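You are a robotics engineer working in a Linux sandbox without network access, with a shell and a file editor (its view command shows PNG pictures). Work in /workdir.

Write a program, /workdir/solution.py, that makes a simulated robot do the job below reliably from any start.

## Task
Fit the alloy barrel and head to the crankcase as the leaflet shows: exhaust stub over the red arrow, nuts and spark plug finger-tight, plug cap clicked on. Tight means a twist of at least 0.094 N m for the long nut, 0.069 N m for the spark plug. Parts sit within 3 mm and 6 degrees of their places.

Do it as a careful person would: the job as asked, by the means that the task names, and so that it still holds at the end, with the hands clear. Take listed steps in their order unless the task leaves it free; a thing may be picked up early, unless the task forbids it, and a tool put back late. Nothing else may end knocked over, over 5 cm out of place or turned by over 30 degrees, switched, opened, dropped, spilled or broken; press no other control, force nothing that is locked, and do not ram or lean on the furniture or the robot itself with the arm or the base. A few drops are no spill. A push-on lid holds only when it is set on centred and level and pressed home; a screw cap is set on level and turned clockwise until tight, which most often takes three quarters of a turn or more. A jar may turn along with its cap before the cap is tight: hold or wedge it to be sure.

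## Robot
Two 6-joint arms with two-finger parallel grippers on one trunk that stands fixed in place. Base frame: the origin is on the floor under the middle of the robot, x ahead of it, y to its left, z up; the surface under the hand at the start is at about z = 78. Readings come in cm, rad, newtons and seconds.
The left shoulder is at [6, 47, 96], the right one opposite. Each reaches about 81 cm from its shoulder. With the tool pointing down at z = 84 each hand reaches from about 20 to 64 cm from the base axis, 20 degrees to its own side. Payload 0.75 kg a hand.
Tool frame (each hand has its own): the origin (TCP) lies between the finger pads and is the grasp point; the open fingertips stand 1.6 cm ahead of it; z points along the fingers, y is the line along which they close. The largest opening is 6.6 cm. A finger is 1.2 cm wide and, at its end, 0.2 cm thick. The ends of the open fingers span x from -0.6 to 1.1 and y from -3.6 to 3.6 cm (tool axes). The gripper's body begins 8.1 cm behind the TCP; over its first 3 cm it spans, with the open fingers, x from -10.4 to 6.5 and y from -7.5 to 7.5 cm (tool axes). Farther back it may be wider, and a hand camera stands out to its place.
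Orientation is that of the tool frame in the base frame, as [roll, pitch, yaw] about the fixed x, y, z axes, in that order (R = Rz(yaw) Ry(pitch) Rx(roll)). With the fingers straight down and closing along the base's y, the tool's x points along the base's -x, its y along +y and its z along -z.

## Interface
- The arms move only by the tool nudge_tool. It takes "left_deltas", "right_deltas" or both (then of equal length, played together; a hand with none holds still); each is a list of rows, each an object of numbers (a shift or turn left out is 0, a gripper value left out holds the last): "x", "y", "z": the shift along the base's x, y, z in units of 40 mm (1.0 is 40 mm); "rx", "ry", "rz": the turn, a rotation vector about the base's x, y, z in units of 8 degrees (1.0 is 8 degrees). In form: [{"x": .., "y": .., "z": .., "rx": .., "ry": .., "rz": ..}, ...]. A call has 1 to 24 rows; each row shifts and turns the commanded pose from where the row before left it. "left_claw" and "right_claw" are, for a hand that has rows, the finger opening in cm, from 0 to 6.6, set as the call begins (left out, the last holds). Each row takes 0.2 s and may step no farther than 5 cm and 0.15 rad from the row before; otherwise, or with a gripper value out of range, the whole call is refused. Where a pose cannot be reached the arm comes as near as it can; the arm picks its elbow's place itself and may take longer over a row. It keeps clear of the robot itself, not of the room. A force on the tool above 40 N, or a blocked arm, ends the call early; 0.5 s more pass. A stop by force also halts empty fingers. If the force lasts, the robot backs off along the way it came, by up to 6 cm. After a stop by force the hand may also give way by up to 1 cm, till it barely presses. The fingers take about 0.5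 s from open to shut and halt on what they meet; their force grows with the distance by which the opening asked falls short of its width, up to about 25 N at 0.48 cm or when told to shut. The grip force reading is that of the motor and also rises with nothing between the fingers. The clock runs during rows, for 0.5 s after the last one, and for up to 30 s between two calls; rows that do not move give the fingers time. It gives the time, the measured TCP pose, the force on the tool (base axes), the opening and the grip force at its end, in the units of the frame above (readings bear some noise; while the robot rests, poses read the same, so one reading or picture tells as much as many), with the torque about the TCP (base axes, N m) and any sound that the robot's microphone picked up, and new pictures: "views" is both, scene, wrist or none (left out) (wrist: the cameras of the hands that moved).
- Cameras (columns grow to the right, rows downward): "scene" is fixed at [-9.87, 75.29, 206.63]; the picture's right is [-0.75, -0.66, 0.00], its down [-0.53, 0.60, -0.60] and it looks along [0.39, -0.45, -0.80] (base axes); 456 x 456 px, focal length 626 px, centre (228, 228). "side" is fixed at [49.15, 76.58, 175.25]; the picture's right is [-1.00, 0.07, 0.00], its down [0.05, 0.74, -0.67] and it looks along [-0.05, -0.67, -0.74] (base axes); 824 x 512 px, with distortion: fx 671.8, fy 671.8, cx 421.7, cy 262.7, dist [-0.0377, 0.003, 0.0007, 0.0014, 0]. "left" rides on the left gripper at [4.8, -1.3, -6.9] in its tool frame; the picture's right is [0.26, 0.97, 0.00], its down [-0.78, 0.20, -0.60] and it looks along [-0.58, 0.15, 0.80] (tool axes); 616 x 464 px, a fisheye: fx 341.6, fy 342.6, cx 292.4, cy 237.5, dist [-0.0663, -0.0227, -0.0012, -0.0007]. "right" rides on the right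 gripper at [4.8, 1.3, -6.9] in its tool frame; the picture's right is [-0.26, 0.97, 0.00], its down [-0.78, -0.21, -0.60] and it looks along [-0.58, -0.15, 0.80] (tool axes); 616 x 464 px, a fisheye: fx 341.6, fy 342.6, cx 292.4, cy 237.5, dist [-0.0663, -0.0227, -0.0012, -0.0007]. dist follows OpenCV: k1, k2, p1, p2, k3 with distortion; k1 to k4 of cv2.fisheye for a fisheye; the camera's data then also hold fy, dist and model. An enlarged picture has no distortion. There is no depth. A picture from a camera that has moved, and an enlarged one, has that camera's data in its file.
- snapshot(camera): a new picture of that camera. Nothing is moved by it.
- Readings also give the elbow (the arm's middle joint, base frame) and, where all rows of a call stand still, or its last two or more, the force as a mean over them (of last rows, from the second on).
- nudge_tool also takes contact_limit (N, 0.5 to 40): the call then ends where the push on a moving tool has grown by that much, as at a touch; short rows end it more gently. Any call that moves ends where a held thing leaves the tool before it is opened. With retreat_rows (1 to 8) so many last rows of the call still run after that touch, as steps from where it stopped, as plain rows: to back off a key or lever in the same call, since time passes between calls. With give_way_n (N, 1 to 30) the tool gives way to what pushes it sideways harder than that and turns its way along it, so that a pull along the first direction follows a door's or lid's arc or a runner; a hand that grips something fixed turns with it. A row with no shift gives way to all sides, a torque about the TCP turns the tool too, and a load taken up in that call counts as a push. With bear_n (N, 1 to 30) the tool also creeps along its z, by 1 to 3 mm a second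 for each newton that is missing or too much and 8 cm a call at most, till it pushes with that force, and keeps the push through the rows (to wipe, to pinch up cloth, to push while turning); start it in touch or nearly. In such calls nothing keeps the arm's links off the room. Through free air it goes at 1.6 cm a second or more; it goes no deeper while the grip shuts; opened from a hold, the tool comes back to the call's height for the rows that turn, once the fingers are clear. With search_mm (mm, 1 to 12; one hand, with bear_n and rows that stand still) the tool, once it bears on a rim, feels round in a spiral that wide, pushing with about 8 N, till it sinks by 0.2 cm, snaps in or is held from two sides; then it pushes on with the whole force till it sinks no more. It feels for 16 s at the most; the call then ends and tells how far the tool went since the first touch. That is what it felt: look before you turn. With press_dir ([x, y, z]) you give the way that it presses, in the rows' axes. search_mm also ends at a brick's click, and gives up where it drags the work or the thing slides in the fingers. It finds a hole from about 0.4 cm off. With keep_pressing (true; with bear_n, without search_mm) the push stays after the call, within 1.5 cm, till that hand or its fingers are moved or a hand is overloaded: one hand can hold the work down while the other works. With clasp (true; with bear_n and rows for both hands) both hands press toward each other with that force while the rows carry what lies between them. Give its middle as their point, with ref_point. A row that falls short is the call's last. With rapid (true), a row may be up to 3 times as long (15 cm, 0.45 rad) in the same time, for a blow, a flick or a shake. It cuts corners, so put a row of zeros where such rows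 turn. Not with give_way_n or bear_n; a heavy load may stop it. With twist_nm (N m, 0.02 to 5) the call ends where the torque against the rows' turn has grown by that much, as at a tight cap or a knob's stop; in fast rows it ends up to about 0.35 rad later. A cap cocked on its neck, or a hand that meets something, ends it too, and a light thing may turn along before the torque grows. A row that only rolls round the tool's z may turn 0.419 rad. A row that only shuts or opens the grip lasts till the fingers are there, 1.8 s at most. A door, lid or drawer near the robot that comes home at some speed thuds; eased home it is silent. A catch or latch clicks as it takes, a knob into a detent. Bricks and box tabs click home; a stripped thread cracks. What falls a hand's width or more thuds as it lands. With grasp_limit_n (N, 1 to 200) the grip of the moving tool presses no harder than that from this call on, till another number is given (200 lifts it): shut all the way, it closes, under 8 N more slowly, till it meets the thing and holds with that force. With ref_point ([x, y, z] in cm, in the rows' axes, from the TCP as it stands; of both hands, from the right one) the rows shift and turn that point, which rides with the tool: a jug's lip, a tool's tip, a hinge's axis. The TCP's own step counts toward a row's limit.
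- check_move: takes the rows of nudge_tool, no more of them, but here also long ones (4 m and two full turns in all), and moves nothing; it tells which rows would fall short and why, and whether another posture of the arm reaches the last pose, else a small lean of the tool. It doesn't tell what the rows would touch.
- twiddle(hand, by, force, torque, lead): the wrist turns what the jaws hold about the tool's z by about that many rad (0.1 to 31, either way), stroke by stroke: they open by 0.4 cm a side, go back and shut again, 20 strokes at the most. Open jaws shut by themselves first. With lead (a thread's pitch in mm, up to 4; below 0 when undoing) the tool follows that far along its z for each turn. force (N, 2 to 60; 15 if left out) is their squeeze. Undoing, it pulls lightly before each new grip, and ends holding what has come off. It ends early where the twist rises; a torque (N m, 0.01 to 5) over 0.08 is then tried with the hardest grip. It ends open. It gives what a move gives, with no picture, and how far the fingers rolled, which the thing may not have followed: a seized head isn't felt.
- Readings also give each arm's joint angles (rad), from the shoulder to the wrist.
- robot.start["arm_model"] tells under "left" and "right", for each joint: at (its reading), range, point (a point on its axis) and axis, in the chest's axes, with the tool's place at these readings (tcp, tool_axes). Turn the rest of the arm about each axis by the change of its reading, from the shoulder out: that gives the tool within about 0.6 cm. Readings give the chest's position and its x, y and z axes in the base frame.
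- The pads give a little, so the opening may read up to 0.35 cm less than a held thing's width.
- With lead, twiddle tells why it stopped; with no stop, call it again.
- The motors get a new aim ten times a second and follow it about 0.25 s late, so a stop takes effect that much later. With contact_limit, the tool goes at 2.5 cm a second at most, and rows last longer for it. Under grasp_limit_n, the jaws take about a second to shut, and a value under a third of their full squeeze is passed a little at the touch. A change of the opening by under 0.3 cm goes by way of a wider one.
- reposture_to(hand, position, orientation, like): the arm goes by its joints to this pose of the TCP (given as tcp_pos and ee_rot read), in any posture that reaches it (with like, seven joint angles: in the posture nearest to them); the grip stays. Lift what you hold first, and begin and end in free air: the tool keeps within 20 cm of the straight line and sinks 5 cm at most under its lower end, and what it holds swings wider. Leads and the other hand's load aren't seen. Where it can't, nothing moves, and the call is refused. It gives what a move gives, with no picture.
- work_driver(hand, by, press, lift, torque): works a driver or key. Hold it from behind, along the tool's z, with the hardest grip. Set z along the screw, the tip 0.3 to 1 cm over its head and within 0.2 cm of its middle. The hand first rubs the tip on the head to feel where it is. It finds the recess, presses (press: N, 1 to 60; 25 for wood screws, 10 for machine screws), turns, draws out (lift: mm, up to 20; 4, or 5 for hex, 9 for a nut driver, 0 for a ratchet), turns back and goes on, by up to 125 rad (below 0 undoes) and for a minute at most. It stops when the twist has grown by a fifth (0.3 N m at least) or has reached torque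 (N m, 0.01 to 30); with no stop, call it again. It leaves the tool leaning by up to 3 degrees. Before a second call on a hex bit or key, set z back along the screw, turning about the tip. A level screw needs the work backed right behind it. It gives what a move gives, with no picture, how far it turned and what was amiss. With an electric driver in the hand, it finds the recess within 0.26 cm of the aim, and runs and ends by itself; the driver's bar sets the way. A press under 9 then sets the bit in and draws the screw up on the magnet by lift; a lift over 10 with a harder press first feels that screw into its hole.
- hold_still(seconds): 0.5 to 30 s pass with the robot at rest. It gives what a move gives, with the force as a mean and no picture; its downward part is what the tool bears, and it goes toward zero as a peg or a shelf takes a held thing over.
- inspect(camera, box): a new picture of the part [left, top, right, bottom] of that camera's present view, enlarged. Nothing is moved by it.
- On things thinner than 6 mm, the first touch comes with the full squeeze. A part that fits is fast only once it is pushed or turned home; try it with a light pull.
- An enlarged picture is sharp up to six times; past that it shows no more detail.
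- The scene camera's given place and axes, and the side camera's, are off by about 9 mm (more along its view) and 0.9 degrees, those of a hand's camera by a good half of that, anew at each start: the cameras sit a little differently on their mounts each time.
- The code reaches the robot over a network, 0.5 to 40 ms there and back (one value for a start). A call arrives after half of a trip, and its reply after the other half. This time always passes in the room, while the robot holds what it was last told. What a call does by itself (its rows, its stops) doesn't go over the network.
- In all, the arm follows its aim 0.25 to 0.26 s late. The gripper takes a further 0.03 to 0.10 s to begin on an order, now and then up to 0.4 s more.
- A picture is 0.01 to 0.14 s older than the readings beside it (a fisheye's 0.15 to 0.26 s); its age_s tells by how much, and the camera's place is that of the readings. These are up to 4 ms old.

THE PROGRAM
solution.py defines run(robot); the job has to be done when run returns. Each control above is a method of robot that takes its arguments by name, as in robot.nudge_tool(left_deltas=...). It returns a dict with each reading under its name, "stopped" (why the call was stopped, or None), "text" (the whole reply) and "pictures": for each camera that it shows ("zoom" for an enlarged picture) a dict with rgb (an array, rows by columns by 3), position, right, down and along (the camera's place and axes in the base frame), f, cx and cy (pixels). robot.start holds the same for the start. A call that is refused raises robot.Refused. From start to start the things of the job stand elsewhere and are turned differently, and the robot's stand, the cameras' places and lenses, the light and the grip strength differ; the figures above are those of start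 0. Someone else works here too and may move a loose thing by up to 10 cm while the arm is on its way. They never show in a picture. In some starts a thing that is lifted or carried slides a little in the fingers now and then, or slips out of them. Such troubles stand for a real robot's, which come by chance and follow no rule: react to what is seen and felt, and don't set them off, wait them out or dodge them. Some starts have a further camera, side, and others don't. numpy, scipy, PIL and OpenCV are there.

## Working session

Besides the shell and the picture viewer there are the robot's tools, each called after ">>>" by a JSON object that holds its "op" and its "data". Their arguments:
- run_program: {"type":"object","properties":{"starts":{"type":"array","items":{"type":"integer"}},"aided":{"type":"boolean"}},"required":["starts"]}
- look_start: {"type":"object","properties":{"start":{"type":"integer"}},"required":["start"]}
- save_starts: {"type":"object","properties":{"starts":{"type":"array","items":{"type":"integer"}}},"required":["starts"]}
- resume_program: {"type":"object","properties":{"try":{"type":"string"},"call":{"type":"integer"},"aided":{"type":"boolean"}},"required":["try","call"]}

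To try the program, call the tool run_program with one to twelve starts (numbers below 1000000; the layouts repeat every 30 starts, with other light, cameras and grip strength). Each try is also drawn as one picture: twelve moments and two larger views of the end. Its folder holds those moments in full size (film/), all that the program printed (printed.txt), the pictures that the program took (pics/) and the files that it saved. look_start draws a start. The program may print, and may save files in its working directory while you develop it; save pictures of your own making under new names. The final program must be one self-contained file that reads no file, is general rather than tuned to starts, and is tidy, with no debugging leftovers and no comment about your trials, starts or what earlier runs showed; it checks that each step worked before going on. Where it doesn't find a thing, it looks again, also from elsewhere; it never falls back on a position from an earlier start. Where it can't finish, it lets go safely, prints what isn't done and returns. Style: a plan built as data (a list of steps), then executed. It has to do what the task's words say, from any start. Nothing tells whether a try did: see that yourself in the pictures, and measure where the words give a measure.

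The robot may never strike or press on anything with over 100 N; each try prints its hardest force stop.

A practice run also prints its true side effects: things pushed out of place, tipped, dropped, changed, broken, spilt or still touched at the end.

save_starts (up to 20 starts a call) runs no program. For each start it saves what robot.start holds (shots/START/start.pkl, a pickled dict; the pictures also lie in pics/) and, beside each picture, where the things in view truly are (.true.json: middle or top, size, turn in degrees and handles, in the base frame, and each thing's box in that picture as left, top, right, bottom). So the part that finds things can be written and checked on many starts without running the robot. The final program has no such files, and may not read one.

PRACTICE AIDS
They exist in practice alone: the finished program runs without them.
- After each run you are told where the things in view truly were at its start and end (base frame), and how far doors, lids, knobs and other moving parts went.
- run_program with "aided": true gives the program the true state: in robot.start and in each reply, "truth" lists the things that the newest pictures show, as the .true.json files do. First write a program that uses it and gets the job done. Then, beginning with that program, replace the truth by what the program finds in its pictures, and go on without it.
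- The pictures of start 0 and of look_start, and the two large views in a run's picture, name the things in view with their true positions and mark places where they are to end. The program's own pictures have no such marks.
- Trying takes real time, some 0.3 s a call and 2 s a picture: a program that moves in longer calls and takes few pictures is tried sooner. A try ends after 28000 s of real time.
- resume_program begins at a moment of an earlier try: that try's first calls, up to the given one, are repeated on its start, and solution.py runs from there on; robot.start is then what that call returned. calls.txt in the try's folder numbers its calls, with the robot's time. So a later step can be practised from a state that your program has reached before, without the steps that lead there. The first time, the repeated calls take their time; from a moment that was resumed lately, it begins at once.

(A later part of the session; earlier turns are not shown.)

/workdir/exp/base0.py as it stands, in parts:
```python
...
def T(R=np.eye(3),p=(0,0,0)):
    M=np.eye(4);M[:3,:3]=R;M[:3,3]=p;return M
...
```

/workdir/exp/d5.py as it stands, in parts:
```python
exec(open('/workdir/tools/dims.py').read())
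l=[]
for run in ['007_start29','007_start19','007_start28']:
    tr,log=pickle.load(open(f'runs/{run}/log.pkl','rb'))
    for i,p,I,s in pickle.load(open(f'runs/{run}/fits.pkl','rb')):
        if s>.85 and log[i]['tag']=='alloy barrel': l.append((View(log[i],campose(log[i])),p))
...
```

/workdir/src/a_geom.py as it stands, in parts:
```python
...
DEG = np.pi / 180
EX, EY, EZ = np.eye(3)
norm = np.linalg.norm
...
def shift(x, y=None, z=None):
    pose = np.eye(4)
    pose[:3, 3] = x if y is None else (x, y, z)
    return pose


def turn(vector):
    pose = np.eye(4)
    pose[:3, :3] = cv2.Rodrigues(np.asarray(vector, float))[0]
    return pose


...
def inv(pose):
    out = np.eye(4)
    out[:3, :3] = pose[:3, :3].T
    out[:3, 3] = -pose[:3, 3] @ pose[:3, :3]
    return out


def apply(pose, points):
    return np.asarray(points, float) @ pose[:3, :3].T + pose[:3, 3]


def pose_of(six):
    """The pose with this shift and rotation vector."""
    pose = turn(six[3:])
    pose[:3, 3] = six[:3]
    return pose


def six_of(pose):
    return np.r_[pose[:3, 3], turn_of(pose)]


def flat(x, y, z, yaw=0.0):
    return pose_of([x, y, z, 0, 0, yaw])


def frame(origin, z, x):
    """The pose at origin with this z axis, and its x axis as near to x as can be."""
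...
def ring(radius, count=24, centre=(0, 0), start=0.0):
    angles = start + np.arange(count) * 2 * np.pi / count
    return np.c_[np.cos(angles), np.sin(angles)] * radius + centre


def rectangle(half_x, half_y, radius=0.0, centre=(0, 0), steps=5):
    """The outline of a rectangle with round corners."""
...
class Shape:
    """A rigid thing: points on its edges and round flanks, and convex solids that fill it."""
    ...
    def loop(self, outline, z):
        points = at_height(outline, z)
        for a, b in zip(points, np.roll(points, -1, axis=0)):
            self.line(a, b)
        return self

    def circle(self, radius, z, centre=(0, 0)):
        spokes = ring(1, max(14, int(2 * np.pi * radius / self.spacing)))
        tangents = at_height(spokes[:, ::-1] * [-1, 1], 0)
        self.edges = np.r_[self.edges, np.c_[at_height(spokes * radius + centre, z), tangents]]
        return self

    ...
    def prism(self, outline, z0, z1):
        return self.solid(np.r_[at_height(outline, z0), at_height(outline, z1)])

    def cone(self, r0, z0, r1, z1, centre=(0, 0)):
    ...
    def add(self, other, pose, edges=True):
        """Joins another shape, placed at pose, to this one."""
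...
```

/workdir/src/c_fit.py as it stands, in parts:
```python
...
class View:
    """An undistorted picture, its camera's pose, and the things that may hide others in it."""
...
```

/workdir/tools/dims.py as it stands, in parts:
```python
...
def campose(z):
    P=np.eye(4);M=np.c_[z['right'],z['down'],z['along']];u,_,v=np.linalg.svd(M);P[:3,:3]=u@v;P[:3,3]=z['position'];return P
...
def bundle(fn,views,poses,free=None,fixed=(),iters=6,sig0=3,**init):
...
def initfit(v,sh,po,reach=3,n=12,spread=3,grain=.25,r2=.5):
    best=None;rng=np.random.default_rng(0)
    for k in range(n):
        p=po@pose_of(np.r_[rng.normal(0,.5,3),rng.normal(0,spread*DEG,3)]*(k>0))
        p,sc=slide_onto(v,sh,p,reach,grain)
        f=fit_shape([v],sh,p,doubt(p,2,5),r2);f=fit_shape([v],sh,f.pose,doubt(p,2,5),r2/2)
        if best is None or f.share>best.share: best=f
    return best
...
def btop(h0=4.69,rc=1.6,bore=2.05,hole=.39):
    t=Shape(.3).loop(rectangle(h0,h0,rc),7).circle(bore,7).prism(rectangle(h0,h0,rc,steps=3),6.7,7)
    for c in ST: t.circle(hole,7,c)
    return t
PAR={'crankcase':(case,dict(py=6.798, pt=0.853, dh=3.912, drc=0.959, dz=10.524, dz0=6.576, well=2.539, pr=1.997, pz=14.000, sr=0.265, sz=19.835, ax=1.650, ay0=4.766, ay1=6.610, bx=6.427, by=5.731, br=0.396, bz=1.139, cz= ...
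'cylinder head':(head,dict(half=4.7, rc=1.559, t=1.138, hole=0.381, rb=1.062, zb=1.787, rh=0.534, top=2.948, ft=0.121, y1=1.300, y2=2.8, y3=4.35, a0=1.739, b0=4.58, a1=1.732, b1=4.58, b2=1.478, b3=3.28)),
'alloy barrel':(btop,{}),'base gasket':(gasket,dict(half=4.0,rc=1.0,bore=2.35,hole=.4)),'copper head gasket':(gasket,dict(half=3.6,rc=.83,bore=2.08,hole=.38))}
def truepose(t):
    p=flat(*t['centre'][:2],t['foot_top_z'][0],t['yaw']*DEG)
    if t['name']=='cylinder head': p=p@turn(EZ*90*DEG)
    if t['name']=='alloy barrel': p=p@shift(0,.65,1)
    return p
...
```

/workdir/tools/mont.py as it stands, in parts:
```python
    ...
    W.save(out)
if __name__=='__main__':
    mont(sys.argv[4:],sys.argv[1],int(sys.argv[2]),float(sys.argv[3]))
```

View /workdir/pics/m.png

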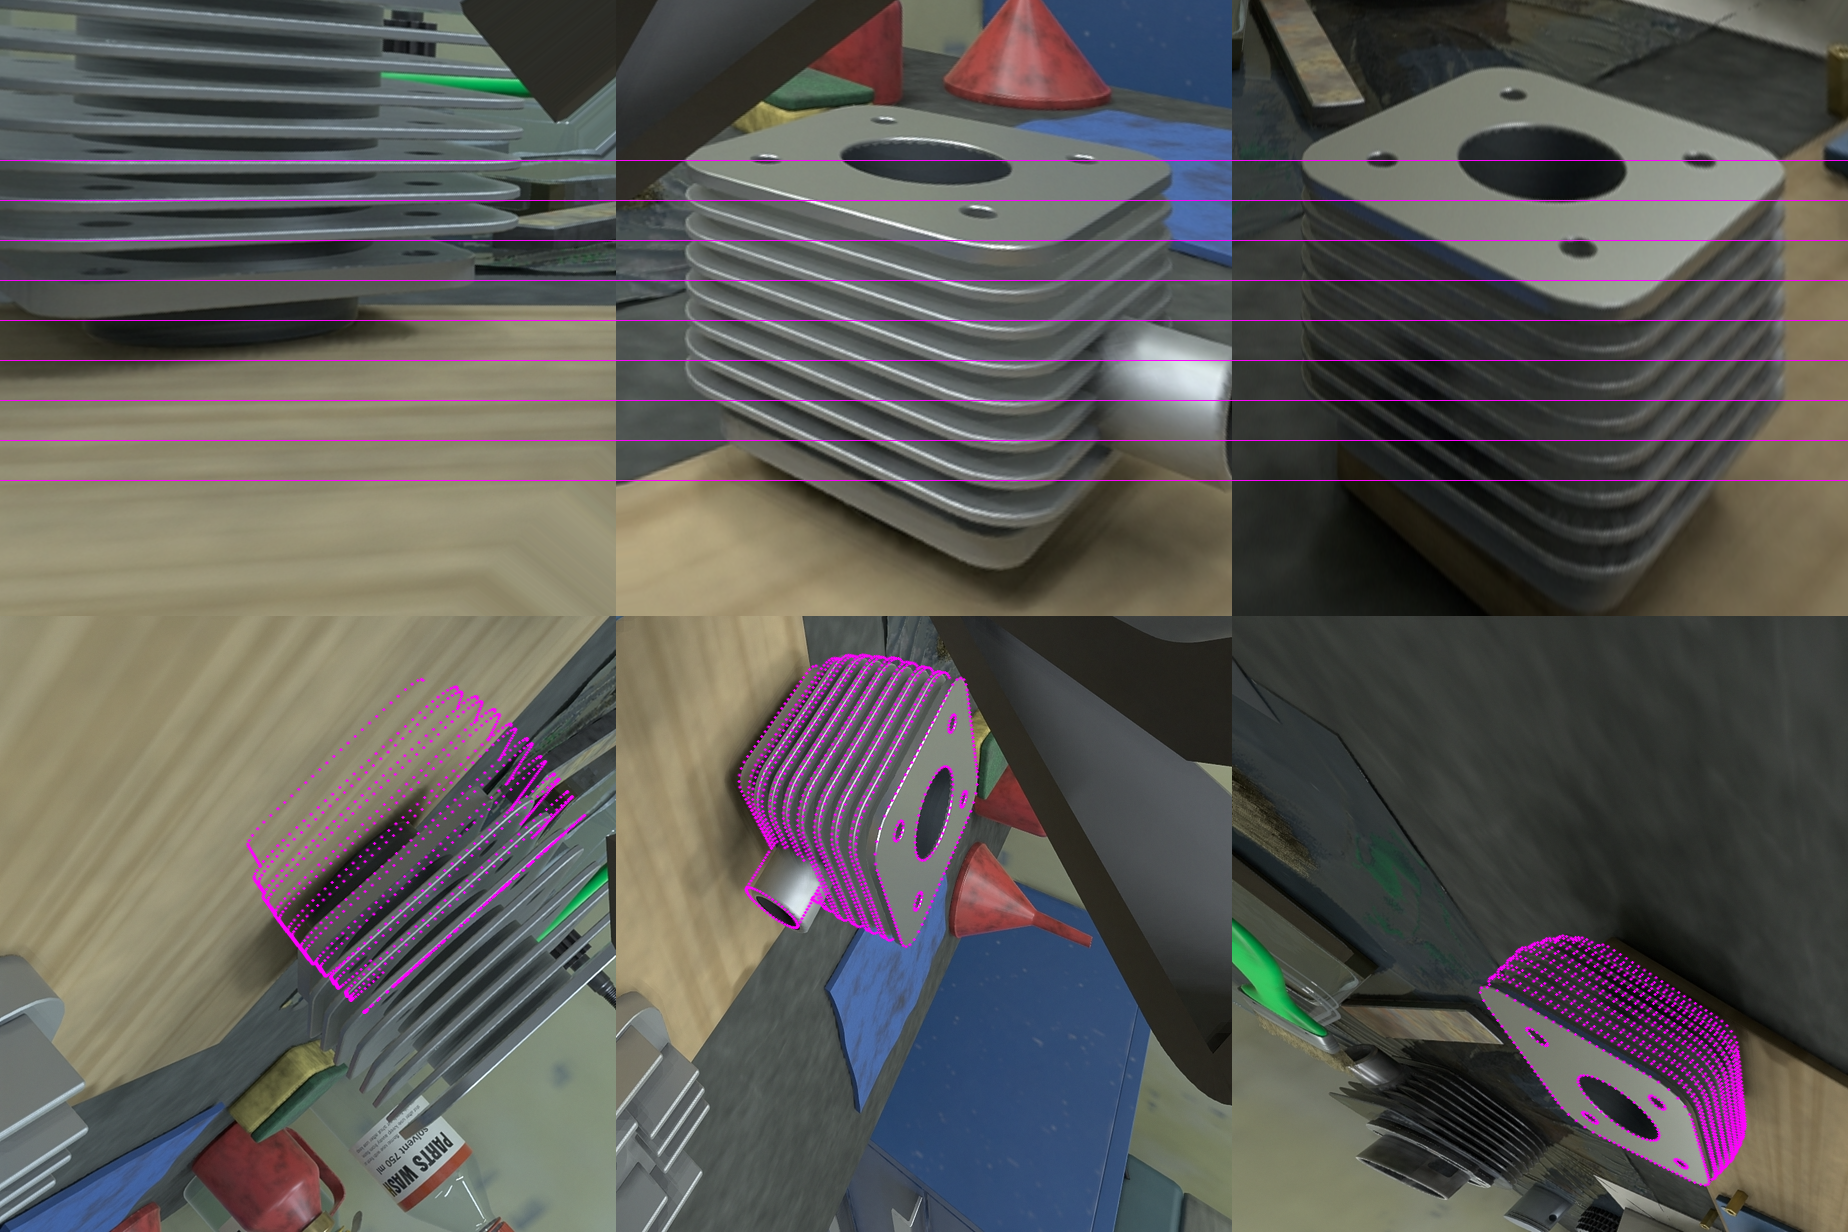

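```bash
cd /workdir; cat > exp/d6.py <<'E'
exec(open('/workdir/tools/dims.py').read())
l=pickle.load(open('exp/bviews.pkl','rb'))
vs=[View(dict(rgb=r,f=f,cx=c[0]+.5,cy=c[1]+.5),p) for r,f,c,p,_ in l];ps=[a[-1]@shift(0,0,.2) for a in l]
def barrel2(pitch=.735,z0=1.5,h=4.69,ft=.1,rs=1.3,zs=2.9,ls=6.95,hb=3.9,rcb=1.0,zb=0.01,zf=.6,rc=1.6,zt=6.4,rsp=2.45,zsp=-1.2):
    s=Shape(.3).add(btop(**PAR['alloy barrel'][1]),shift(0,0,-.2)).loop(rectangle(h,h,rc),zt).prism(rectangle(h,h,rc,steps=3),zt,6.7)
    for k in range(7):
        z=z0+k*pitch
        s.loop(rectangle(h,h,rc),z+ft).loop(rectangle(h,h,rc),z-ft).prism(rectangle(h,h,rc,steps=3),z-ft,z+ft)
    s.prism(ring(2.7,12),zb,6.7).loop(rectangle(hb,hb,rcb),zb).loop(rectangle(hb,hb,rcb),zf).prism(rectangle(hb,hb,rcb,steps=2),zb,zf)
    s.add(Shape(.15).cone(rsp,zsp,rsp,-.1).circle(rsp,zsp),np.eye(4))
    s.add(Shape(.15).cone(rs,5.,rs,ls).circle(rs,ls).prism(ring(rs,10),3,5.),frame([0,0,zs],-EY,EX))
    return s
ps[0]=initfit(vs[0],barrel2(),ps[0]@shift(-1.3,0,3.6),reach=2,n=20,spread=2).pose
sh,par=bundle(barrel2,vs,ps,iters=7,sig0=2.5)
E
cat > exp/k1.py <<'E'
exec(open('/workdir/tools/dims.py').read())
from scipy.optimize import least_squares
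np.set_printoptions(suppress=True,linewidth=170,precision=2)
def fkall(sh,q):
    a=shift(sh)@turn(EZ*q[0]);b=a@turn(EY*q[1]);c=b@shift(5.955,0,30)@turn(EY*q[2]);d=c@shift(0,0,30)@turn(EZ*q[3]);e=d@turn(EY*q[4]);f=e@shift(0,0,19.96)@turn(EZ*q[5])
    return a,b,c,d,e,f
def fk(sh,q): return fkall(sh,q)[-1]
def ik(sh,P):
    w=P[:3,3]-19.96*P[:3,2]-sh;q0=np.arctan2(w[1],w[0]);d=norm(w);L=np.hypot(5.955,30);b=np.arctan2(5.955,30)
    bend=np.arccos(np.clip((d*d-L*L-900)/(60*L),-1,1));q1=np.arctan2(norm(w[:2]),w[2])-np.arctan2(30*np.sin(bend),L+30*np.cos(bend))-b;q2=bend+b
    R=(turn(EZ*q0)@turn(EY*(q1+q2)))[:3,:3].T@P[:3,:3]
    return np.array([q0,q1,q2,np.arctan2(R[1,2],R[0,2]),np.arccos(R[2,2]),np.arctan2(R[2,1],-R[2,0])])
def grav(sh,q):
    F=fkall(sh,q);ax=[F[0][:3,2],F[1][:3,1],F[2][:3,1],F[3][:3,2],F[4][:3,1],F[5][:3,2]]
    ms=[(1,.79,apply(F[1],[2,0,22.6])),(2,.32,apply(F[2],[0,0,10.5])),(3,.41,apply(F[3],[0,0,-4.9])),(4,.115,apply(F[4],[0,0,4.7])),(5,.85,apply(F[5],[-1,0,-9.5]))]
    return np.array([sum(np.cross(p-F[j][:3,3],[0,0,-9.81*m])@ax[j]/100 for k,m,p in ms if k>=j) for j in range(6)])
if __name__=='__main__':
  for run in ['007_start29','007_start19','007_start28']:
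    tr,log=pickle.load(open(f'runs/{run}/log.pkl','rb'));th={t['name']:t for t in tr}
    fits=[f for f in pickle.load(open(f'runs/{run}/fits.pkl','rb')) if f[3]>.83]
    for hand in ('right','left'):
        sh=np.array([6,47 if hand=='left' else -47,96.]);D=[]
        for i,p,I,s in fits:
            z=log[i]
            if z['hand']!=hand: continue
            if run[-2:]=='28' and hand=='right' and i>7 and z['tag']=='crankcase': continue
            if hand=='right' and i>38: continue
            q=ik(sh,z['pose']);C=campose(z)
            cov=np.linalg.inv(I)*9+np.diag([.01]*3+[.0007]*3)**2
            D.append((z['tag'],q,inv(z['pose'])@C,inv(C)@p,np.linalg.cholesky(np.linalg.inv(cov)).T,grav(sh,q),ik(sh,z['cmd'])-q))
        tags=sorted({d[0] for d in D})
        for mode in ('off','off+grav','off+grav+lag','off+sign'):
            def res(x,raw=False):
                r=[]
                for tag,q,X,rel,W,g,lag in D:
                    dq=x[:6]*DEG+x[12:18]*DEG*(np.tanh(g/.05) if 'sign' in mode else g)*(mode!='off')+x[18:24]*lag*('lag' in mode)
                    k=24+4*tags.index(tag);o=flat(*x[k:k+3])@truepose(th[tag])@turn(EZ*x[k+3]*DEG)
                    Tt=fk(sh,q+dq);est=Tt@pose_of(np.r_[x[6:9],x[9:12]*DEG])@X@rel
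                    if raw: r.append(six_of(inv(Tt)@o@inv(est)@Tt)*[1,1,1,57,57,57])
                    else: r.append(W@six_of(inv(est)@o))
                if raw: return np.array(r)
                return np.r_[np.concatenate(r),x[:24]/3,x[11]*100,x[24:]/np.tile([.04,.04,.03,.3],len(tags))]
            r=least_squares(res,np.zeros(24+4*len(tags)),loss='soft_l1',f_scale=3);x=r.x
            print(run,hand,len(D),mode,'cost %.0f'%r.cost,'rms',np.sqrt((res(x,True)**2).mean(0)),'off',x[:6],'cam',x[6:11],'g',x[13:18] if mode!='off' else '',x[18:24] if 'lag' in mode else '')
E
export OMP_NUM_THREADS=1 OPENBLAS_NUM_THREADS=1; python3 exp/d6.py & time python3 exp/k1.py; wait
```

```text
barrel2 pitch=0.718, z0=1.672, h=4.677, ft=0.077, rs=1.340, zs=2.940, ls=6.885, hb=3.950, rcb=1.099(±0.02), zb=0.182, zf=0.824, rc=1.576, zt=6.473, rsp=2.283, zsp=-1.089 match 0.73
007_start29 right 31 off cost 2416 rms [0.16 0.14 0.41 0.79 0.33 0.38] off [-0.76 -1.1   0.99  3.21 -2.16  2.85] cam [ 0.03 -0.34  1.1   0.28  0.82] g  
007_start29 right 31 off+grav cost 2056 rms [0.19 0.23 0.34 0.7  0.3  0.39] off [-0.73 -1.66 -3.08  3.03 -2.65  3.01] cam [-0.08 -0.37  1.09  0.04  0.78] g [ 0.09  1.04  0.26 -0.34  2.83] 
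007_start29 right 31 off+grav+lag cost 1805 rms [0.19 0.2  0.38 0.64 0.37 0.39] off [-0.74 -1.81 -0.95  3.08 -2.51  2.86] cam [-0.02 -0.34  1.25  0.02  0.84] g [ 0.1   0.5   0.55  0.27 -1.9 ] [ 0.    0.   -0.01  0.    0.01  0.  ]
007_start29 right 31 off+sign cost 2362 rms [0.15 0.14 0.41 0.81 0.33 0.38] off [-0.7  -0.59  0.58  3.11 -2.15  2.98] cam [ 0.04 -0.35  1.14  0.19  0.68] g [-0.59  0.58  0.06 -0.12  0.14] 
007_start29 left 39 off cost 186 rms [0.07 0.07 0.06 0.11 0.13 0.08] off [-0.47  0.21 -0.36  1.01 -0.19  0.43] cam [ 0.21  0.3  -0.63  0.12 -0.11] g  
007_start29 left 39 off+grav cost 178 rms [0.06 0.07 0.07 0.12 0.13 0.08] off [-0.48 -0.09 -0.11  1.02 -0.21  0.42] cam [ 0.2   0.31 -0.54  0.13 -0.12] g [ 0.01 -0.02  0.22  0.11 -1.06] 
007_start29 left 39 off+grav+lag cost 171 rms [0.06 0.08 0.07 0.12 0.13 0.08] off [-0.47 -0.19 -0.32  1.02 -0.19  0.45] cam [ 0.21  0.31 -0.53  0.15 -0.13] g [ 0.02  0.04  0.25  0.06 -0.47] [0.02 0.   0.02 0.02 0.03 0.03]
007_start29 left 39 off+sign cost 172 rms [0.06 0.07 0.06 0.11 0.12 0.07] off [-0.49  0.05 -0.15  1.03 -0.18  0.38] cam [ 0.2   0.3  -0.58  0.12 -0.13] g [ 0.05 -0.15  0.04  0.02 -0.04] 
007_start19 right 21 off cost 1342 rms [0.11 0.28 0.28 0.66 0.39 0.28] off [ 1.46 -0.1   0.54 -3.11 -3.21 -3.86] cam [-0.71 -0.27  0.26 -0.51  0.31] g  
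007_start19 right 21 off+grav cost 1277 rms [0.16 0.28 0.27 0.65 0.4  0.28] off [ 1.53 -1.22 -1.23 -3.04 -3.09 -3.91] cam [-0.73 -0.25  0.47 -0.53  0.35] g [ 0.1   0.5   0.42 -0.24 -1.34] 
007_start19 right 21 off+grav+lag cost 1241 rms [0.18 0.28 0.27 0.63 0.39 0.3 ] off [ 1.49 -1.24 -1.53 -2.98 -3.02 -4.08] cam [-0.73 -0.27  0.46 -0.56  0.36] g [ 0.11  0.55  0.44 -0.39 -1.07] [-0.02 -0.   -0.    0.01  0.01 -0.  ]
007_start19 right 21 off+sign cost 1339 rms [0.11 0.28 0.27 0.65 0.39 0.28] off [ 1.48 -0.06  0.28 -3.11 -3.18 -3.84] cam [-0.7  -0.26  0.26 -0.52  0.28] g [-0.06  0.28  0.02 -0.02  0.03] 
007_start19 left 39 off cost 143 rms [0.05 0.05 0.05 0.1  0.12 0.09] off [ 0.46  0.06 -0.24 -1.02  0.47  0.35] cam [ 0.38  0.03 -0.26  0.25 -0.19] g  
007_start19 left 39 off+grav cost 141 rms [0.05 0.06 0.05 0.11 0.12 0.09] off [ 0.45 -0.11  0.05 -1.01  0.4   0.34] cam [ 0.38  0.04 -0.22  0.25 -0.19] g [ 0.01 -0.04  0.05  0.14 -0.43] 
007_start19 left 39 off+grav+lag cost 135 rms [0.05 0.06 0.05 0.11 0.11 0.09] off [ 0.45 -0.04  0.25 -1.02  0.36  0.35] cam [ 0.38  0.04 -0.25  0.25 -0.18] g [ 0.   -0.09 -0.    0.16  0.04] [ 0.04 -0.   -0.01  0.02 -0.01  0.05]
007_start19 left 39 off+sign cost 143 rms [0.05 0.05 0.05 0.1  0.12 0.09] off [ 0.46  0.03 -0.12 -1.02  0.47  0.35] cam [ 0.38  0.04 -0.26  0.25 -0.19] g [ 0.03 -0.12  0.    0.   -0.01] 
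007_start28 right 15 off cost 449 rms [0.12 0.16 0.16 0.24 0.31 0.29] off [-0.51 -0.19  0.54  1.01  2.54  2.79] cam [ 0.92 -0.56 -0.38  0.41  0.2 ] g  
007_start28 right 15 off+grav cost 421 rms [0.12 0.14 0.15 0.2  0.31 0.29] off [-0.63  0.39 -0.61  1.04  2.62  2.68] cam [ 0.92 -0.55 -0.58  0.46  0.23] g [-0.03  0.19 -0.5  -0.5   4.83] 
007_start28 right 15 off+grav+lag cost 393 rms [0.12 0.13 0.13 0.18 0.29 0.28] off [-0.7   0.55 -0.62  1.01  2.43  2.79] cam [ 0.86 -0.53 -0.55  0.48  0.25] g [-0.03  0.17 -0.54 -0.26  7.4 ] [-0.    0.   -0.   -0.   -0.01  0.  ]
007_start28 right 15 off+sign cost 392 rms [0.12 0.13 0.14 0.19 0.3  0.28] off [-0.63  0.15  0.05  1.    2.59  2.66] cam [ 0.87 -0.54 -0.66  0.47  0.31] g [ 0.15  0.05 -0.14 -0.09  0.15] 
007_start28 left 37 off cost 278 rms [0.08 0.06 0.07 0.11 0.17 0.07] off [-0.43  0.14 -0.48  1.09 -0.26 -2.35] cam [-0.36  0.18 -0.69  0.14 -0.15] g  
007_start28 left 37 off+grav cost 269 rms [0.07 0.06 0.07 0.1  0.16 0.06] off [-0.41  0.05 -0.61  1.07 -0.23 -2.35] cam [-0.36  0.18 -0.59  0.14 -0.17] g [-0.    0.03  0.2   0.11 -0.22] 
007_start28 left 37 off+grav+lag cost 266 rms [0.07 0.06 0.08 0.1  0.17 0.07] off [-0.42  0.04 -0.72  1.08 -0.22 -2.34] cam [-0.36  0.18 -0.59  0.12 -0.17] g [ 0.    0.05  0.2   0.09 -0.4 ] [-0.02 -0.    0.   -0.02 -0.    0.03]
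007_start28 left 37 off+sign cost 276 rms [0.07 0.06 0.07 0.1  0.17 0.07] off [-0.44  0.06 -0.24  1.09 -0.29 -2.35] cam [-0.36  0.18 -0.68  0.14 -0.16] g [ 0.06 -0.24  0.01  0.04  0.03] 
real	1m13.472s
user	1m25.252s
sys	0m1.137s
```

```bash
cd /workdir; cat > exp/k2.py <<'E'
__name__='x';exec(open('/workdir/exp/k1.py').read())
for run in ['007_start29','007_start19']:
    tr,log=pickle.load(open(f'runs/{run}/log.pkl','rb'));th={t['name']:t for t in tr}
    fits=[f for f in pickle.load(open(f'runs/{run}/fits.pkl','rb')) if f[3]>.83]
    hand='right';sh=np.array([6,-47,96.]);D=[]
    for i,p,I,s in fits:
        z=log[i]
        if z['hand']!=hand or i>38: continue
        q=ik(sh,z['pose']);C=campose(z)
        cov=np.linalg.inv(I)*9+np.diag([.01]*3+[.0007]*3)**2
        D.append((z['tag'],q,inv(z['pose'])@C,inv(C)@p,np.linalg.cholesky(np.linalg.inv(cov)).T,grav(sh,q),z['q'],s))
    def res(x):
        return np.concatenate([W@six_of(inv(fk(sh,q+x[:6]*DEG)@pose_of(np.r_[x[6:9],x[9:11]*DEG,0])@X@rel)@truepose(th[tag])) for tag,q,X,rel,W,g,lag,s in D]+[x/2])
    x=least_squares(res,np.zeros(11),loss='soft_l1',f_scale=3).x
    x=least_squares(res,x,loss='cauchy',f_scale=3).x;print(x)
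    for tag,q,X,rel,W,g,qq,s in D:
        Tt=truepose(th[tag])@inv(pose_of(np.r_[x[6:9],x[9:11]*DEG,0])@X@rel)
        print(tag[:2],'%.2f'%s,np.delete(qq,2),(ik(sh,Tt)-q)/DEG,g[1:])
E
export OMP_NUM_THREADS=1 OPENBLAS_NUM_THREADS=1; python3 exp/k2.py
```

```text
[-0.68 -0.82  1.03  3.11 -2.16  3.3   0.09 -0.29  1.06  0.19  0.67]
cr 0.92 [ 0.72 -0.27  1.94 -0.02  1.06 -0.51] [-0.15 -1.02  1.38  2.69 -2.62  3.88] [ 3.89  4.6  -0.02  0.44 -0.02]
cr 0.91 [ 1.18  0.36  1.01 -0.16  1.68  1.01] [-0.26 -0.65  1.58  2.85 -2.92  3.82] [ 7.67  4.22  0.22  0.12 -0.  ]
cr 0.88 [ 0.71 -0.03  1.46  0.06  1.32 -0.89] [-0.28 -1.3   1.9   2.75 -2.92  3.62] [ 5.48  4.54 -0.12  0.4  -0.02]
cr 0.94 [ 0.8   0.27  1.32  0.01  1.15 -0.14] [-0.34 -1.02  1.78  2.57 -2.94  3.74] [ 7.53  4.62 -0.02  0.44 -0.  ]
cr 0.93 [ 0.43 -0.28  1.97  0.18  1.03 -1.2 ] [-0.49 -1.21  1.53  2.9  -2.65  3.41] [ 3.8   4.56 -0.21  0.4  -0.03]
cr 0.96 [ 1.21 -0.14  1.72 -0.44  0.94  1.99] [ 0.03 -0.71  1.25  2.08 -2.3   4.37] [4.92 4.69 0.4  0.46 0.05]
cr 0.94 [ 0.96  0.13  1.38 -0.3   1.26  3.04] [-0.26 -1.33  2.27  2.53 -3.02  4.05] [6.45 4.43 0.28 0.26 0.03]
cr 0.93 [ 0.96  0.13  1.37 -0.3   1.26  3.04] [-0.25 -1.3   2.21  2.55 -2.99  4.07] [6.44 4.43 0.28 0.26 0.03]
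cy 0.89 [ 0.96  0.13  1.37 -0.3   1.26  3.04] [-0.45 -1.57  1.72  3.09 -2.51  3.25] [6.44 4.43 0.28 0.25 0.03]
cy 0.87 [ 0.87  0.21  1.24 -0.24  1.34  3.04] [-0.55 -1.94  2.39  3.04 -2.88  3.16] [6.94 4.39 0.23 0.24 0.02]
cy 0.92 [ 0.77 -0.06  1.54  0.18  1.17  1.85] [-1.1  -1.25  1.07  3.76 -2.01  2.53] [ 5.33  4.58 -0.08  0.42  0.03]
cy 0.84 [ 1.02  0.18  1.25 -0.26  1.3   2.85] [-0.37 -1.5   1.85  3.02 -2.59  3.25] [6.77 4.43 0.25 0.29 0.03]
cy 0.88 [ 1.32  0.03  1.51 -0.49  1.18  3.04] [ 0.08 -1.21  1.08  2.97 -1.97  3.76] [5.82 4.48 0.43 0.27 0.04]
cy 0.84 [ 0.35  0.31  1.04 -0.05  1.88 -0.91] [-1.24 -1.03  1.42  3.62 -2.3   2.44] [ 7.19  4.05 -0.02 -0.03  0.  ]
al 1.00 [ 0.67  0.76  0.3  -0.35  1.94 -2.06] [-1.07 -4.64  5.65  4.25 -5.25  4.83] [9.2  3.74 0.19 0.11 0.  ]
al 1.00 [ 0.69  0.01  1.51 -0.45  1.22 -3.05] [-0.78 -1.25  1.12  3.08 -1.91  3.56] [5.67 4.45 0.38 0.26 0.03]
al 1.00 [ 0.64  0.67  0.27 -0.3   2.01 -2.19] [-1.01 -1.92  0.64  3.63 -2.99  3.59] [ 8.58  3.49  0.14  0.14 -0.  ]
al 1.00 [ 0.65  0.11  1.41 -0.4   1.22 -3.05] [-0.9  -1.09  0.92  3.23 -1.77  3.3 ] [6.34 4.46 0.34 0.27 0.03]
al 0.99 [ 0.74  0.76  0.27 -0.44  2.04 -2.36] [-0.94 -4.43  5.12  4.29 -5.25  4.64] [9.01 3.56 0.24 0.04 0.02]
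al 1.00 [ 0.54  0.23  1.18 -0.24  1.39 -3.05] [-1.01 -0.78  0.98  3.15 -1.42  3.31] [7.04 4.35 0.21 0.22 0.02]
al 1.00 [ 0.62 -0.2   1.71 -0.32  1.03 -2.8 ] [-0.64 -1.36  1.26  2.89 -2.04  3.51] [4.42 4.63 0.23 0.44 0.01]
al 1.00 [ 0.61  0.18  1.22 -0.31  1.46 -2.74] [-0.9  -1.27  1.45  3.21 -2.22  3.26] [6.67 4.3  0.25 0.18 0.01]
cr 0.91 [ 0.8   0.62  0.26 -0.13  2.08 -1.6 ] [-0.29 -6.04  8.87  2.88 -7.03  3.75] [ 8.28  3.4   0.02  0.17 -0.01]
cr 0.83 [ 0.93  0.07  1.75 -0.87  0.64 -3.06] [ 0.02 -0.56  1.9   0.47 -2.33  5.62] [6.2  4.62 0.45 0.28 0.06]
cr 0.93 [ 0.61 -0.08  2.17 -2.01  0.07 -2.05] [ -0.78  -0.85   1.34 -10.05  -1.74  16.95] [ 5.04  4.4   0.11 -0.37  0.06]
cr 0.86 [ 1.2   0.96  0.41 -0.92  1.68 -2.57] [-0.34 -3.96  7.51  3.12 -4.37  6.88] [10.23  4.04  0.68  0.08  0.05]
cr 0.92 [ 1.18  0.94  0.23 -0.91  1.73 -2.53] [-0.29 -4.73  8.12  3.03 -4.96  7.01] [9.99 3.91 0.63 0.22 0.04]
cr 0.83 [ 0.92  0.24  2.09 -2.48  0.33 -1.79] [-0.43 -0.62  1.45  2.14 -1.01  4.31] [ 6.5   3.81  0.19 -0.71  0.07]
cr 0.86 [ 0.92  0.23  2.09 -2.5   0.32 -1.76] [-0.44 -0.62  1.48  1.88 -0.96  4.48] [ 6.48  3.81  0.18 -0.72  0.07]
cr 0.84 [ 0.92  0.24  2.09 -2.49  0.33 -1.78] [-0.4  -0.58  1.46  1.95 -0.91  4.42] [ 6.5   3.81  0.19 -0.72  0.07]
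cr 0.84 [ 0.92  0.2   2.09 -2.4   0.29 -1.88] [-0.38 -0.73  1.47  1.89 -1.07  4.45] [ 6.39  3.91  0.19 -0.68  0.07]
[ 1.57 -0.28  0.76 -2.97 -2.92 -3.19 -0.64 -0.04  0.24 -0.33  0.29]
cr 0.94 [ 0.73 -0.04  1.7  -0.02  1.08 -0.5 ] [ 1.91 -0.1   0.96 -3.46 -3.45 -2.88] [ 5.49  4.59 -0.02  0.43 -0.02]
cr 0.89 [ 0.72  0.2   1.15  0.06  1.39 -0.88] [ 1.9  -0.43  1.59 -3.41 -3.79 -3.09] [ 6.94  4.49 -0.12  0.41 -0.02]
cr 0.89 [ 0.5  -0.06  1.75  0.15  1.03 -1.14] [ 2.08 -0.25  1.02 -3.68 -3.46 -2.74] [ 5.33  4.57 -0.19  0.41 -0.03]
cr 0.91 [ 1.14  0.07  1.48 -0.38  0.94  1.88] [ 2.08 -0.37  2.08 -4.6  -3.98 -1.62] [6.34 4.72 0.36 0.5  0.05]
cr 0.95 [0.84 0.51 0.8  0.03 1.52 0.48] [ 1.67 -1.63  4.   -3.35 -5.18 -3.18] [8.7  4.39 0.01 0.35 0.01]
cr 0.95 [ 0.21  0.27  1.32  0.58  1.37 -1.73] [ 1.96 -0.97  2.05 -3.47 -4.11 -3.47] [ 7.22  4.34 -0.57  0.13 -0.02]
cy 0.96 [ 1.61 -0.53  2.2  -0.49  1.26  1.89] [ 2.97  0.34  0.19 -3.49 -2.33 -1.53] [1.95 4.34 0.49 0.14 0.03]
cy 0.92 [ 0.71  0.09  1.49 -0.04  1.45  1.7 ] [ 2.29 -1.66  2.63 -3.6  -3.92 -2.25] [6.   4.27 0.12 0.09 0.01]
cy 0.94 [ 1.1   0.09  1.32 -0.1   1.6   1.84] [ 2.22 -1.01  1.94 -3.35 -3.75 -2.35] [5.98 4.22 0.17 0.1  0.01]
cy 0.93 [ 0.67 -0.22  1.77  0.09  1.35  0.61] [ 2.   -1.15  1.52 -3.33 -3.37 -2.74] [ 4.12  4.47 -0.03  0.29  0.02]
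cy 0.95 [ 0.92 -0.03  1.61 -0.11  1.41  1.56] [ 2.33 -0.84  1.63 -3.51 -3.37 -2.25] [5.25 4.32 0.18 0.14 0.01]
cy 0.96 [ 1.39 -0.35  1.97 -0.35  1.27  1.91] [ 2.79 -0.01  0.42 -3.59 -2.5  -1.85] [3.15 4.38 0.38 0.19 0.03]
cy 0.94 [ 0.76 -0.13  1.48  0.02  1.74 -0.05] [ 1.89 -0.62  1.   -2.98 -3.07 -2.79] [ 4.5   4.21 -0.02  0.13  0.  ]
cy 0.91 [ 0.1  -0.01  1.6   0.14  1.42 -2.4 ] [ 2.14 -1.04  1.32 -3.72 -2.86 -2.55] [ 5.34  4.23 -0.18  0.05 -0.02]
al 0.99 [ 0.27  0.15  1.41  0.04  1.46 -3.05] [ 2.04 -1.24  1.91 -3.49 -3.1  -2.52] [ 6.34  4.21 -0.05  0.03 -0.  ]
al 0.99 [ 0.27  0.15  1.41  0.04  1.46 -3.05] [ 2.18 -1.19  1.85 -3.67 -3.18 -2.43] [ 6.35  4.21 -0.04  0.03 -0.  ]
al 1.00 [ 0.25  0.39  1.13  0.07  1.55 -3.05] [ 1.99 -1.93  3.39 -3.5  -4.33 -2.73] [ 7.79  4.15 -0.08 -0.02 -0.01]
al 0.98 [ 0.5   0.61  0.76  0.12  1.39 -0.46] [ 1.51  1.46 -2.34 -3.65 -0.6  -2.93] [ 9.3   4.51 -0.15  0.41 -0.  ]
al 1.00 [ 0.24  0.89  0.22  0.4   1.93 -1.53] [ 1.59 -2.67  3.72 -4.06 -5.15 -4.46] [ 9.73  3.8  -0.38  0.12 -0.01]
al 0.99 [ 0.22  0.18  1.45  0.52  1.23 -1.82] [ 1.47 -0.44  2.72 -3.23 -2.25 -3.24] [ 6.79  4.42 -0.5   0.2  -0.03]
al 1.00 [ 0.26  0.52  0.93  0.38  1.53 -1.39] [ 1.08 -0.54  1.03 -2.6  -2.71 -3.86] [ 8.61  4.3  -0.41  0.17 -0.01]
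```

```bash
cd /workdir; cat > exp/k3.py <<'E'
__name__='x';exec(open('/workdir/exp/k1.py').read())
def model(mode,sh,q,x,g):
    Tt=fk(sh,q+x[:6]*DEG);e=x[11:]
    if mode=='split':
        Tt[:3,:3]=fk(sh,q+(x[:6]+e[:6])*DEG)[:3,:3]
    if mode=='splitz':
        Tt=Tt@shift(0,0,e[6]*3);Tt[:3,:3]=fk(sh,q+(x[:6]+e[:6])*DEG)[:3,:3];Tt=Tt@shift(0,0,-e[6]*3)
    if mode=='base': Tt=shift(sh)@pose_of(np.r_[e[:3],e[3:6]*DEG])@shift(-sh)@Tt
    if mode=='wrot': Tt[:3,:3]=(turn(e[:3]*DEG)@Tt)[:3,:3]
    if mode=='wrot+shift': Tt[:3,:3]=(turn(e[:3]*DEG)@Tt)[:3,:3];Tt[:3,3]+=e[3:6]
    if mode=='gain': Tt=fk(sh,q+(x[:6]+e[:6]*(q-[.7,0,1.5,0,1.4,0]))*DEG)
    return Tt
for run in ['007_start29','007_start19','007_start28']:
  tr,log=pickle.load(open(f'runs/{run}/log.pkl','rb'));th={t['name']:t for t in tr}
  fits=[f for f in pickle.load(open(f'runs/{run}/fits.pkl','rb')) if f[3]>.83]
  for hand in ('right','left'):
    sh=np.array([6,47 if hand=='left' else -47,96.]);D=[]
    for i,p,I,s in fits:
        z=log[i]
        if z['hand']!=hand or (hand=='right' and i>38): continue
        if run[-2:]=='28' and hand=='right' and i>7 and z['tag']=='crankcase': continue
        q=ik(sh,z['pose']);C=campose(z)
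        if q[2]<.5 or q[4]<.5: continue
        cov=np.linalg.inv(I)*9+np.diag([.01]*3+[.0007]*3)**2
        D.append((z['tag'],q,inv(z['pose'])@C,inv(C)@p,np.linalg.cholesky(np.linalg.inv(cov)).T,grav(sh,q),z['q'],s))
    for mode in ('off','split','splitz','base','wrot','wrot+shift','gain'):
      if hand=='left' and (mode not in ('off','split','wrot') or run[-2:]=='28'): continue
      def res(x):
        return np.concatenate([W@six_of(inv(model(mode,sh,q,x,g)@pose_of(np.r_[x[6:9],x[9:11]*DEG,0])@X@rel)@truepose(th[tag])) for tag,q,X,rel,W,g,lag,s in D]+[x/2])
      r=least_squares(res,np.zeros(18),loss='soft_l1',f_scale=3);x=r.x;print(run[-2:],hand,len(D),mode,'%.0f'%r.cost,x[:6],x[6:11],x[11:])
E
export OMP_NUM_THREADS=1 OPENBLAS_NUM_THREADS=1; python3 exp/k3.py
```

```text
29 right 20 off 1032 [-0.73 -0.54  0.94  3.18 -2.26  3.22] [ 0.04 -0.27  0.88  0.1   0.73] [0. 0. 0. 0. 0. 0. 0.]
29 right 20 split 939 [-0.51 -0.16  0.69  2.86 -1.57  1.41] [ 0.11 -0.22  0.71  0.2   0.66] [-0.54 -0.32 -0.32  0.31 -0.42  1.41  0.  ]
29 right 20 splitz 892 [-0.97 -0.48  0.72  3.36 -2.09  1.28] [ 0.1  -0.23  0.92  0.18  0.67] [-0.34 -0.37 -0.37 -0.11  0.45  1.28 16.02]
29 right 20 base 415 [-0.51 -0.75  0.34  3.18 -2.37  2.88] [ 0.06 -0.28  1.14  0.07  0.6 ] [-0.63 -0.12  0.11 -0.7   0.28 -0.51  0.  ]
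29 right 20 wrot 852 [-0.56 -1.42  1.37  3.01 -2.79  2.57] [-0.07 -0.29  1.39  0.13  0.85] [-0.49  0.99 -0.74  0.    0.    0.    0.  ]
29 right 20 wrot+shift 462 [-1.04 -0.17  0.02  3.19 -2.27  2.92] [ 0.06 -0.28  1.13  0.12  0.62] [-0.35  0.09  0.11 -0.68 -0.14 -0.17  0.  ]
29 right 20 gain 527 [-0.72 -1.26  1.33  3.07 -2.16  3.08] [ 0.04 -0.3   1.26  0.02  0.59] [ 0.7   0.93  0.21 -0.29  0.09  0.05  0.  ]
29 left 39 off 432 [-0.46  0.57 -0.45  1.01 -0.15  0.38] [ 0.3   0.31 -0.72  0.18 -0.3 ] [0. 0. 0. 0. 0. 0. 0.]
29 left 39 split 338 [-0.37  0.68 -0.65  0.76  0.55  0.16] [ 0.22  0.26 -0.74  0.1  -0.15] [-0.13  0.05  0.05  0.29 -0.99  0.16  0.  ]
29 left 39 wrot 428 [-0.45  0.58 -0.48  1.03 -0.15  0.37] [ 0.31  0.3  -0.71  0.16 -0.34] [ 0.02  0.08 -0.04  0.    0.    0.    0.  ]
19 right 20 off 1964 [ 1.62 -0.52  1.7  -3.05 -3.73 -3.26] [-0.67  0.03 -0.03 -0.35  0.26] [0. 0. 0. 0. 0. 0. 0.]
19 right 20 split 1731 [ 1.13  0.29  0.57 -1.63 -1.38 -1.49] [-0.75 -0.06 -0.09 -0.47  0.38] [ 0.74  0.26  0.26 -1.76 -3.04 -1.49  0.  ]
19 right 20 splitz 1720 [ 1.08  0.28  0.54 -0.2   0.57 -1.56] [-0.75 -0.07 -0.05 -0.5   0.36] [ 0.65  0.29  0.3  -3.16 -4.99 -1.56 -2.95]
19 right 20 base 978 [ 0.44  0.04 -0.02 -3.09 -2.92 -3.81] [-0.65 -0.32  0.22 -0.67  0.13] [-0.94  0.35 -0.01 -0.55  0.08  0.44  0.  ]
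19 right 20 wrot 1589 [ 1.92 -0.68  1.61 -3.84 -3.89 -4.36] [-0.65 -0.03  0.13 -0.16  0.22] [ 0.63  1.43 -1.42  0.    0.    0.    0.  ]
19 right 20 wrot+shift 1027 [ 0.88  0.3  -0.01 -3.06 -2.93 -3.71] [-0.72 -0.27  0.11 -0.54  0.32] [-0.12 -0.05  0.19 -0.89  0.29 -0.21  0.  ]
19 right 20 gain 1594 [ 1.54 -1.15  2.01 -2.98 -3.69 -3.5 ] [-0.72 -0.14  0.22 -0.47  0.31] [ 0.31  0.33 -0.41 -0.18 -0.07  0.14  0.  ]
19 left 39 off 523 [ 0.47  0.7  -0.65 -1.    0.58  0.52] [ 0.49  0.14 -0.45  0.45 -0.37] [0. 0. 0. 0. 0. 0. 0.]
19 left 39 split 434 [ 0.51  0.8  -0.78 -0.89  1.24  0.26] [ 0.41  0.03 -0.48  0.25 -0.22] [-0.1  -0.09 -0.09 -0.21 -0.76  0.26  0.  ]
19 left 39 wrot 398 [ 0.58  0.73 -0.59 -1.28  0.69  0.3 ] [ 0.42  0.12 -0.5   0.46 -0.21] [ 0.03 -0.54 -0.3   0.    0.    0.    0.  ]
28 right 15 off 871 [-1.14  0.98 -0.69  1.03  2.39  2.  ] [ 0.94 -0.54 -0.4   0.26  0.16] [0. 0. 0. 0. 0. 0. 0.]
28 right 15 split 724 [-1.25 -0.54  0.55  1.33  0.45  1.26] [ 0.92 -0.58  0.21  0.39  0.13] [ 0.53  0.15  0.15 -0.43  2.13  1.26  0.  ]
28 right 15 splitz 723 [-1.23 -0.54  0.54  1.24  1.15  1.3 ] [ 0.93 -0.58  0.21  0.39  0.12] [ 0.6   0.2   0.2  -0.37  1.37  1.3   2.64]
28 right 15 base 261 [-0.16 -0.83  0.88  1.18  2.49  2.96] [ 0.96 -0.58 -0.42  0.26  0.16] [ 1.19 -0.03 -0.03 -0.69  0.03 -0.15  0.  ]
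28 right 15 wrot 670 [-1.25  0.95 -0.97  1.54  2.77  3.73] [ 0.94 -0.58 -0.19  0.23  0.15] [-1.13 -0.63  1.7   0.    0.    0.    0.  ]
28 right 15 wrot+shift 328 [-0.5  -0.3   0.5   1.27  2.61  3.03] [ 0.96 -0.56 -0.45  0.32  0.17] [-0.52 -0.15  0.28  1.03  0.06 -0.21  0.  ]
28 right 15 gain 468 [-1.02  1.37 -0.88  0.86  2.31  2.67] [ 0.96 -0.52 -0.52  0.46  0.21] [-1.16 -1.58 -0.64 -0.28 -0.34 -0.22  0.  ]
```

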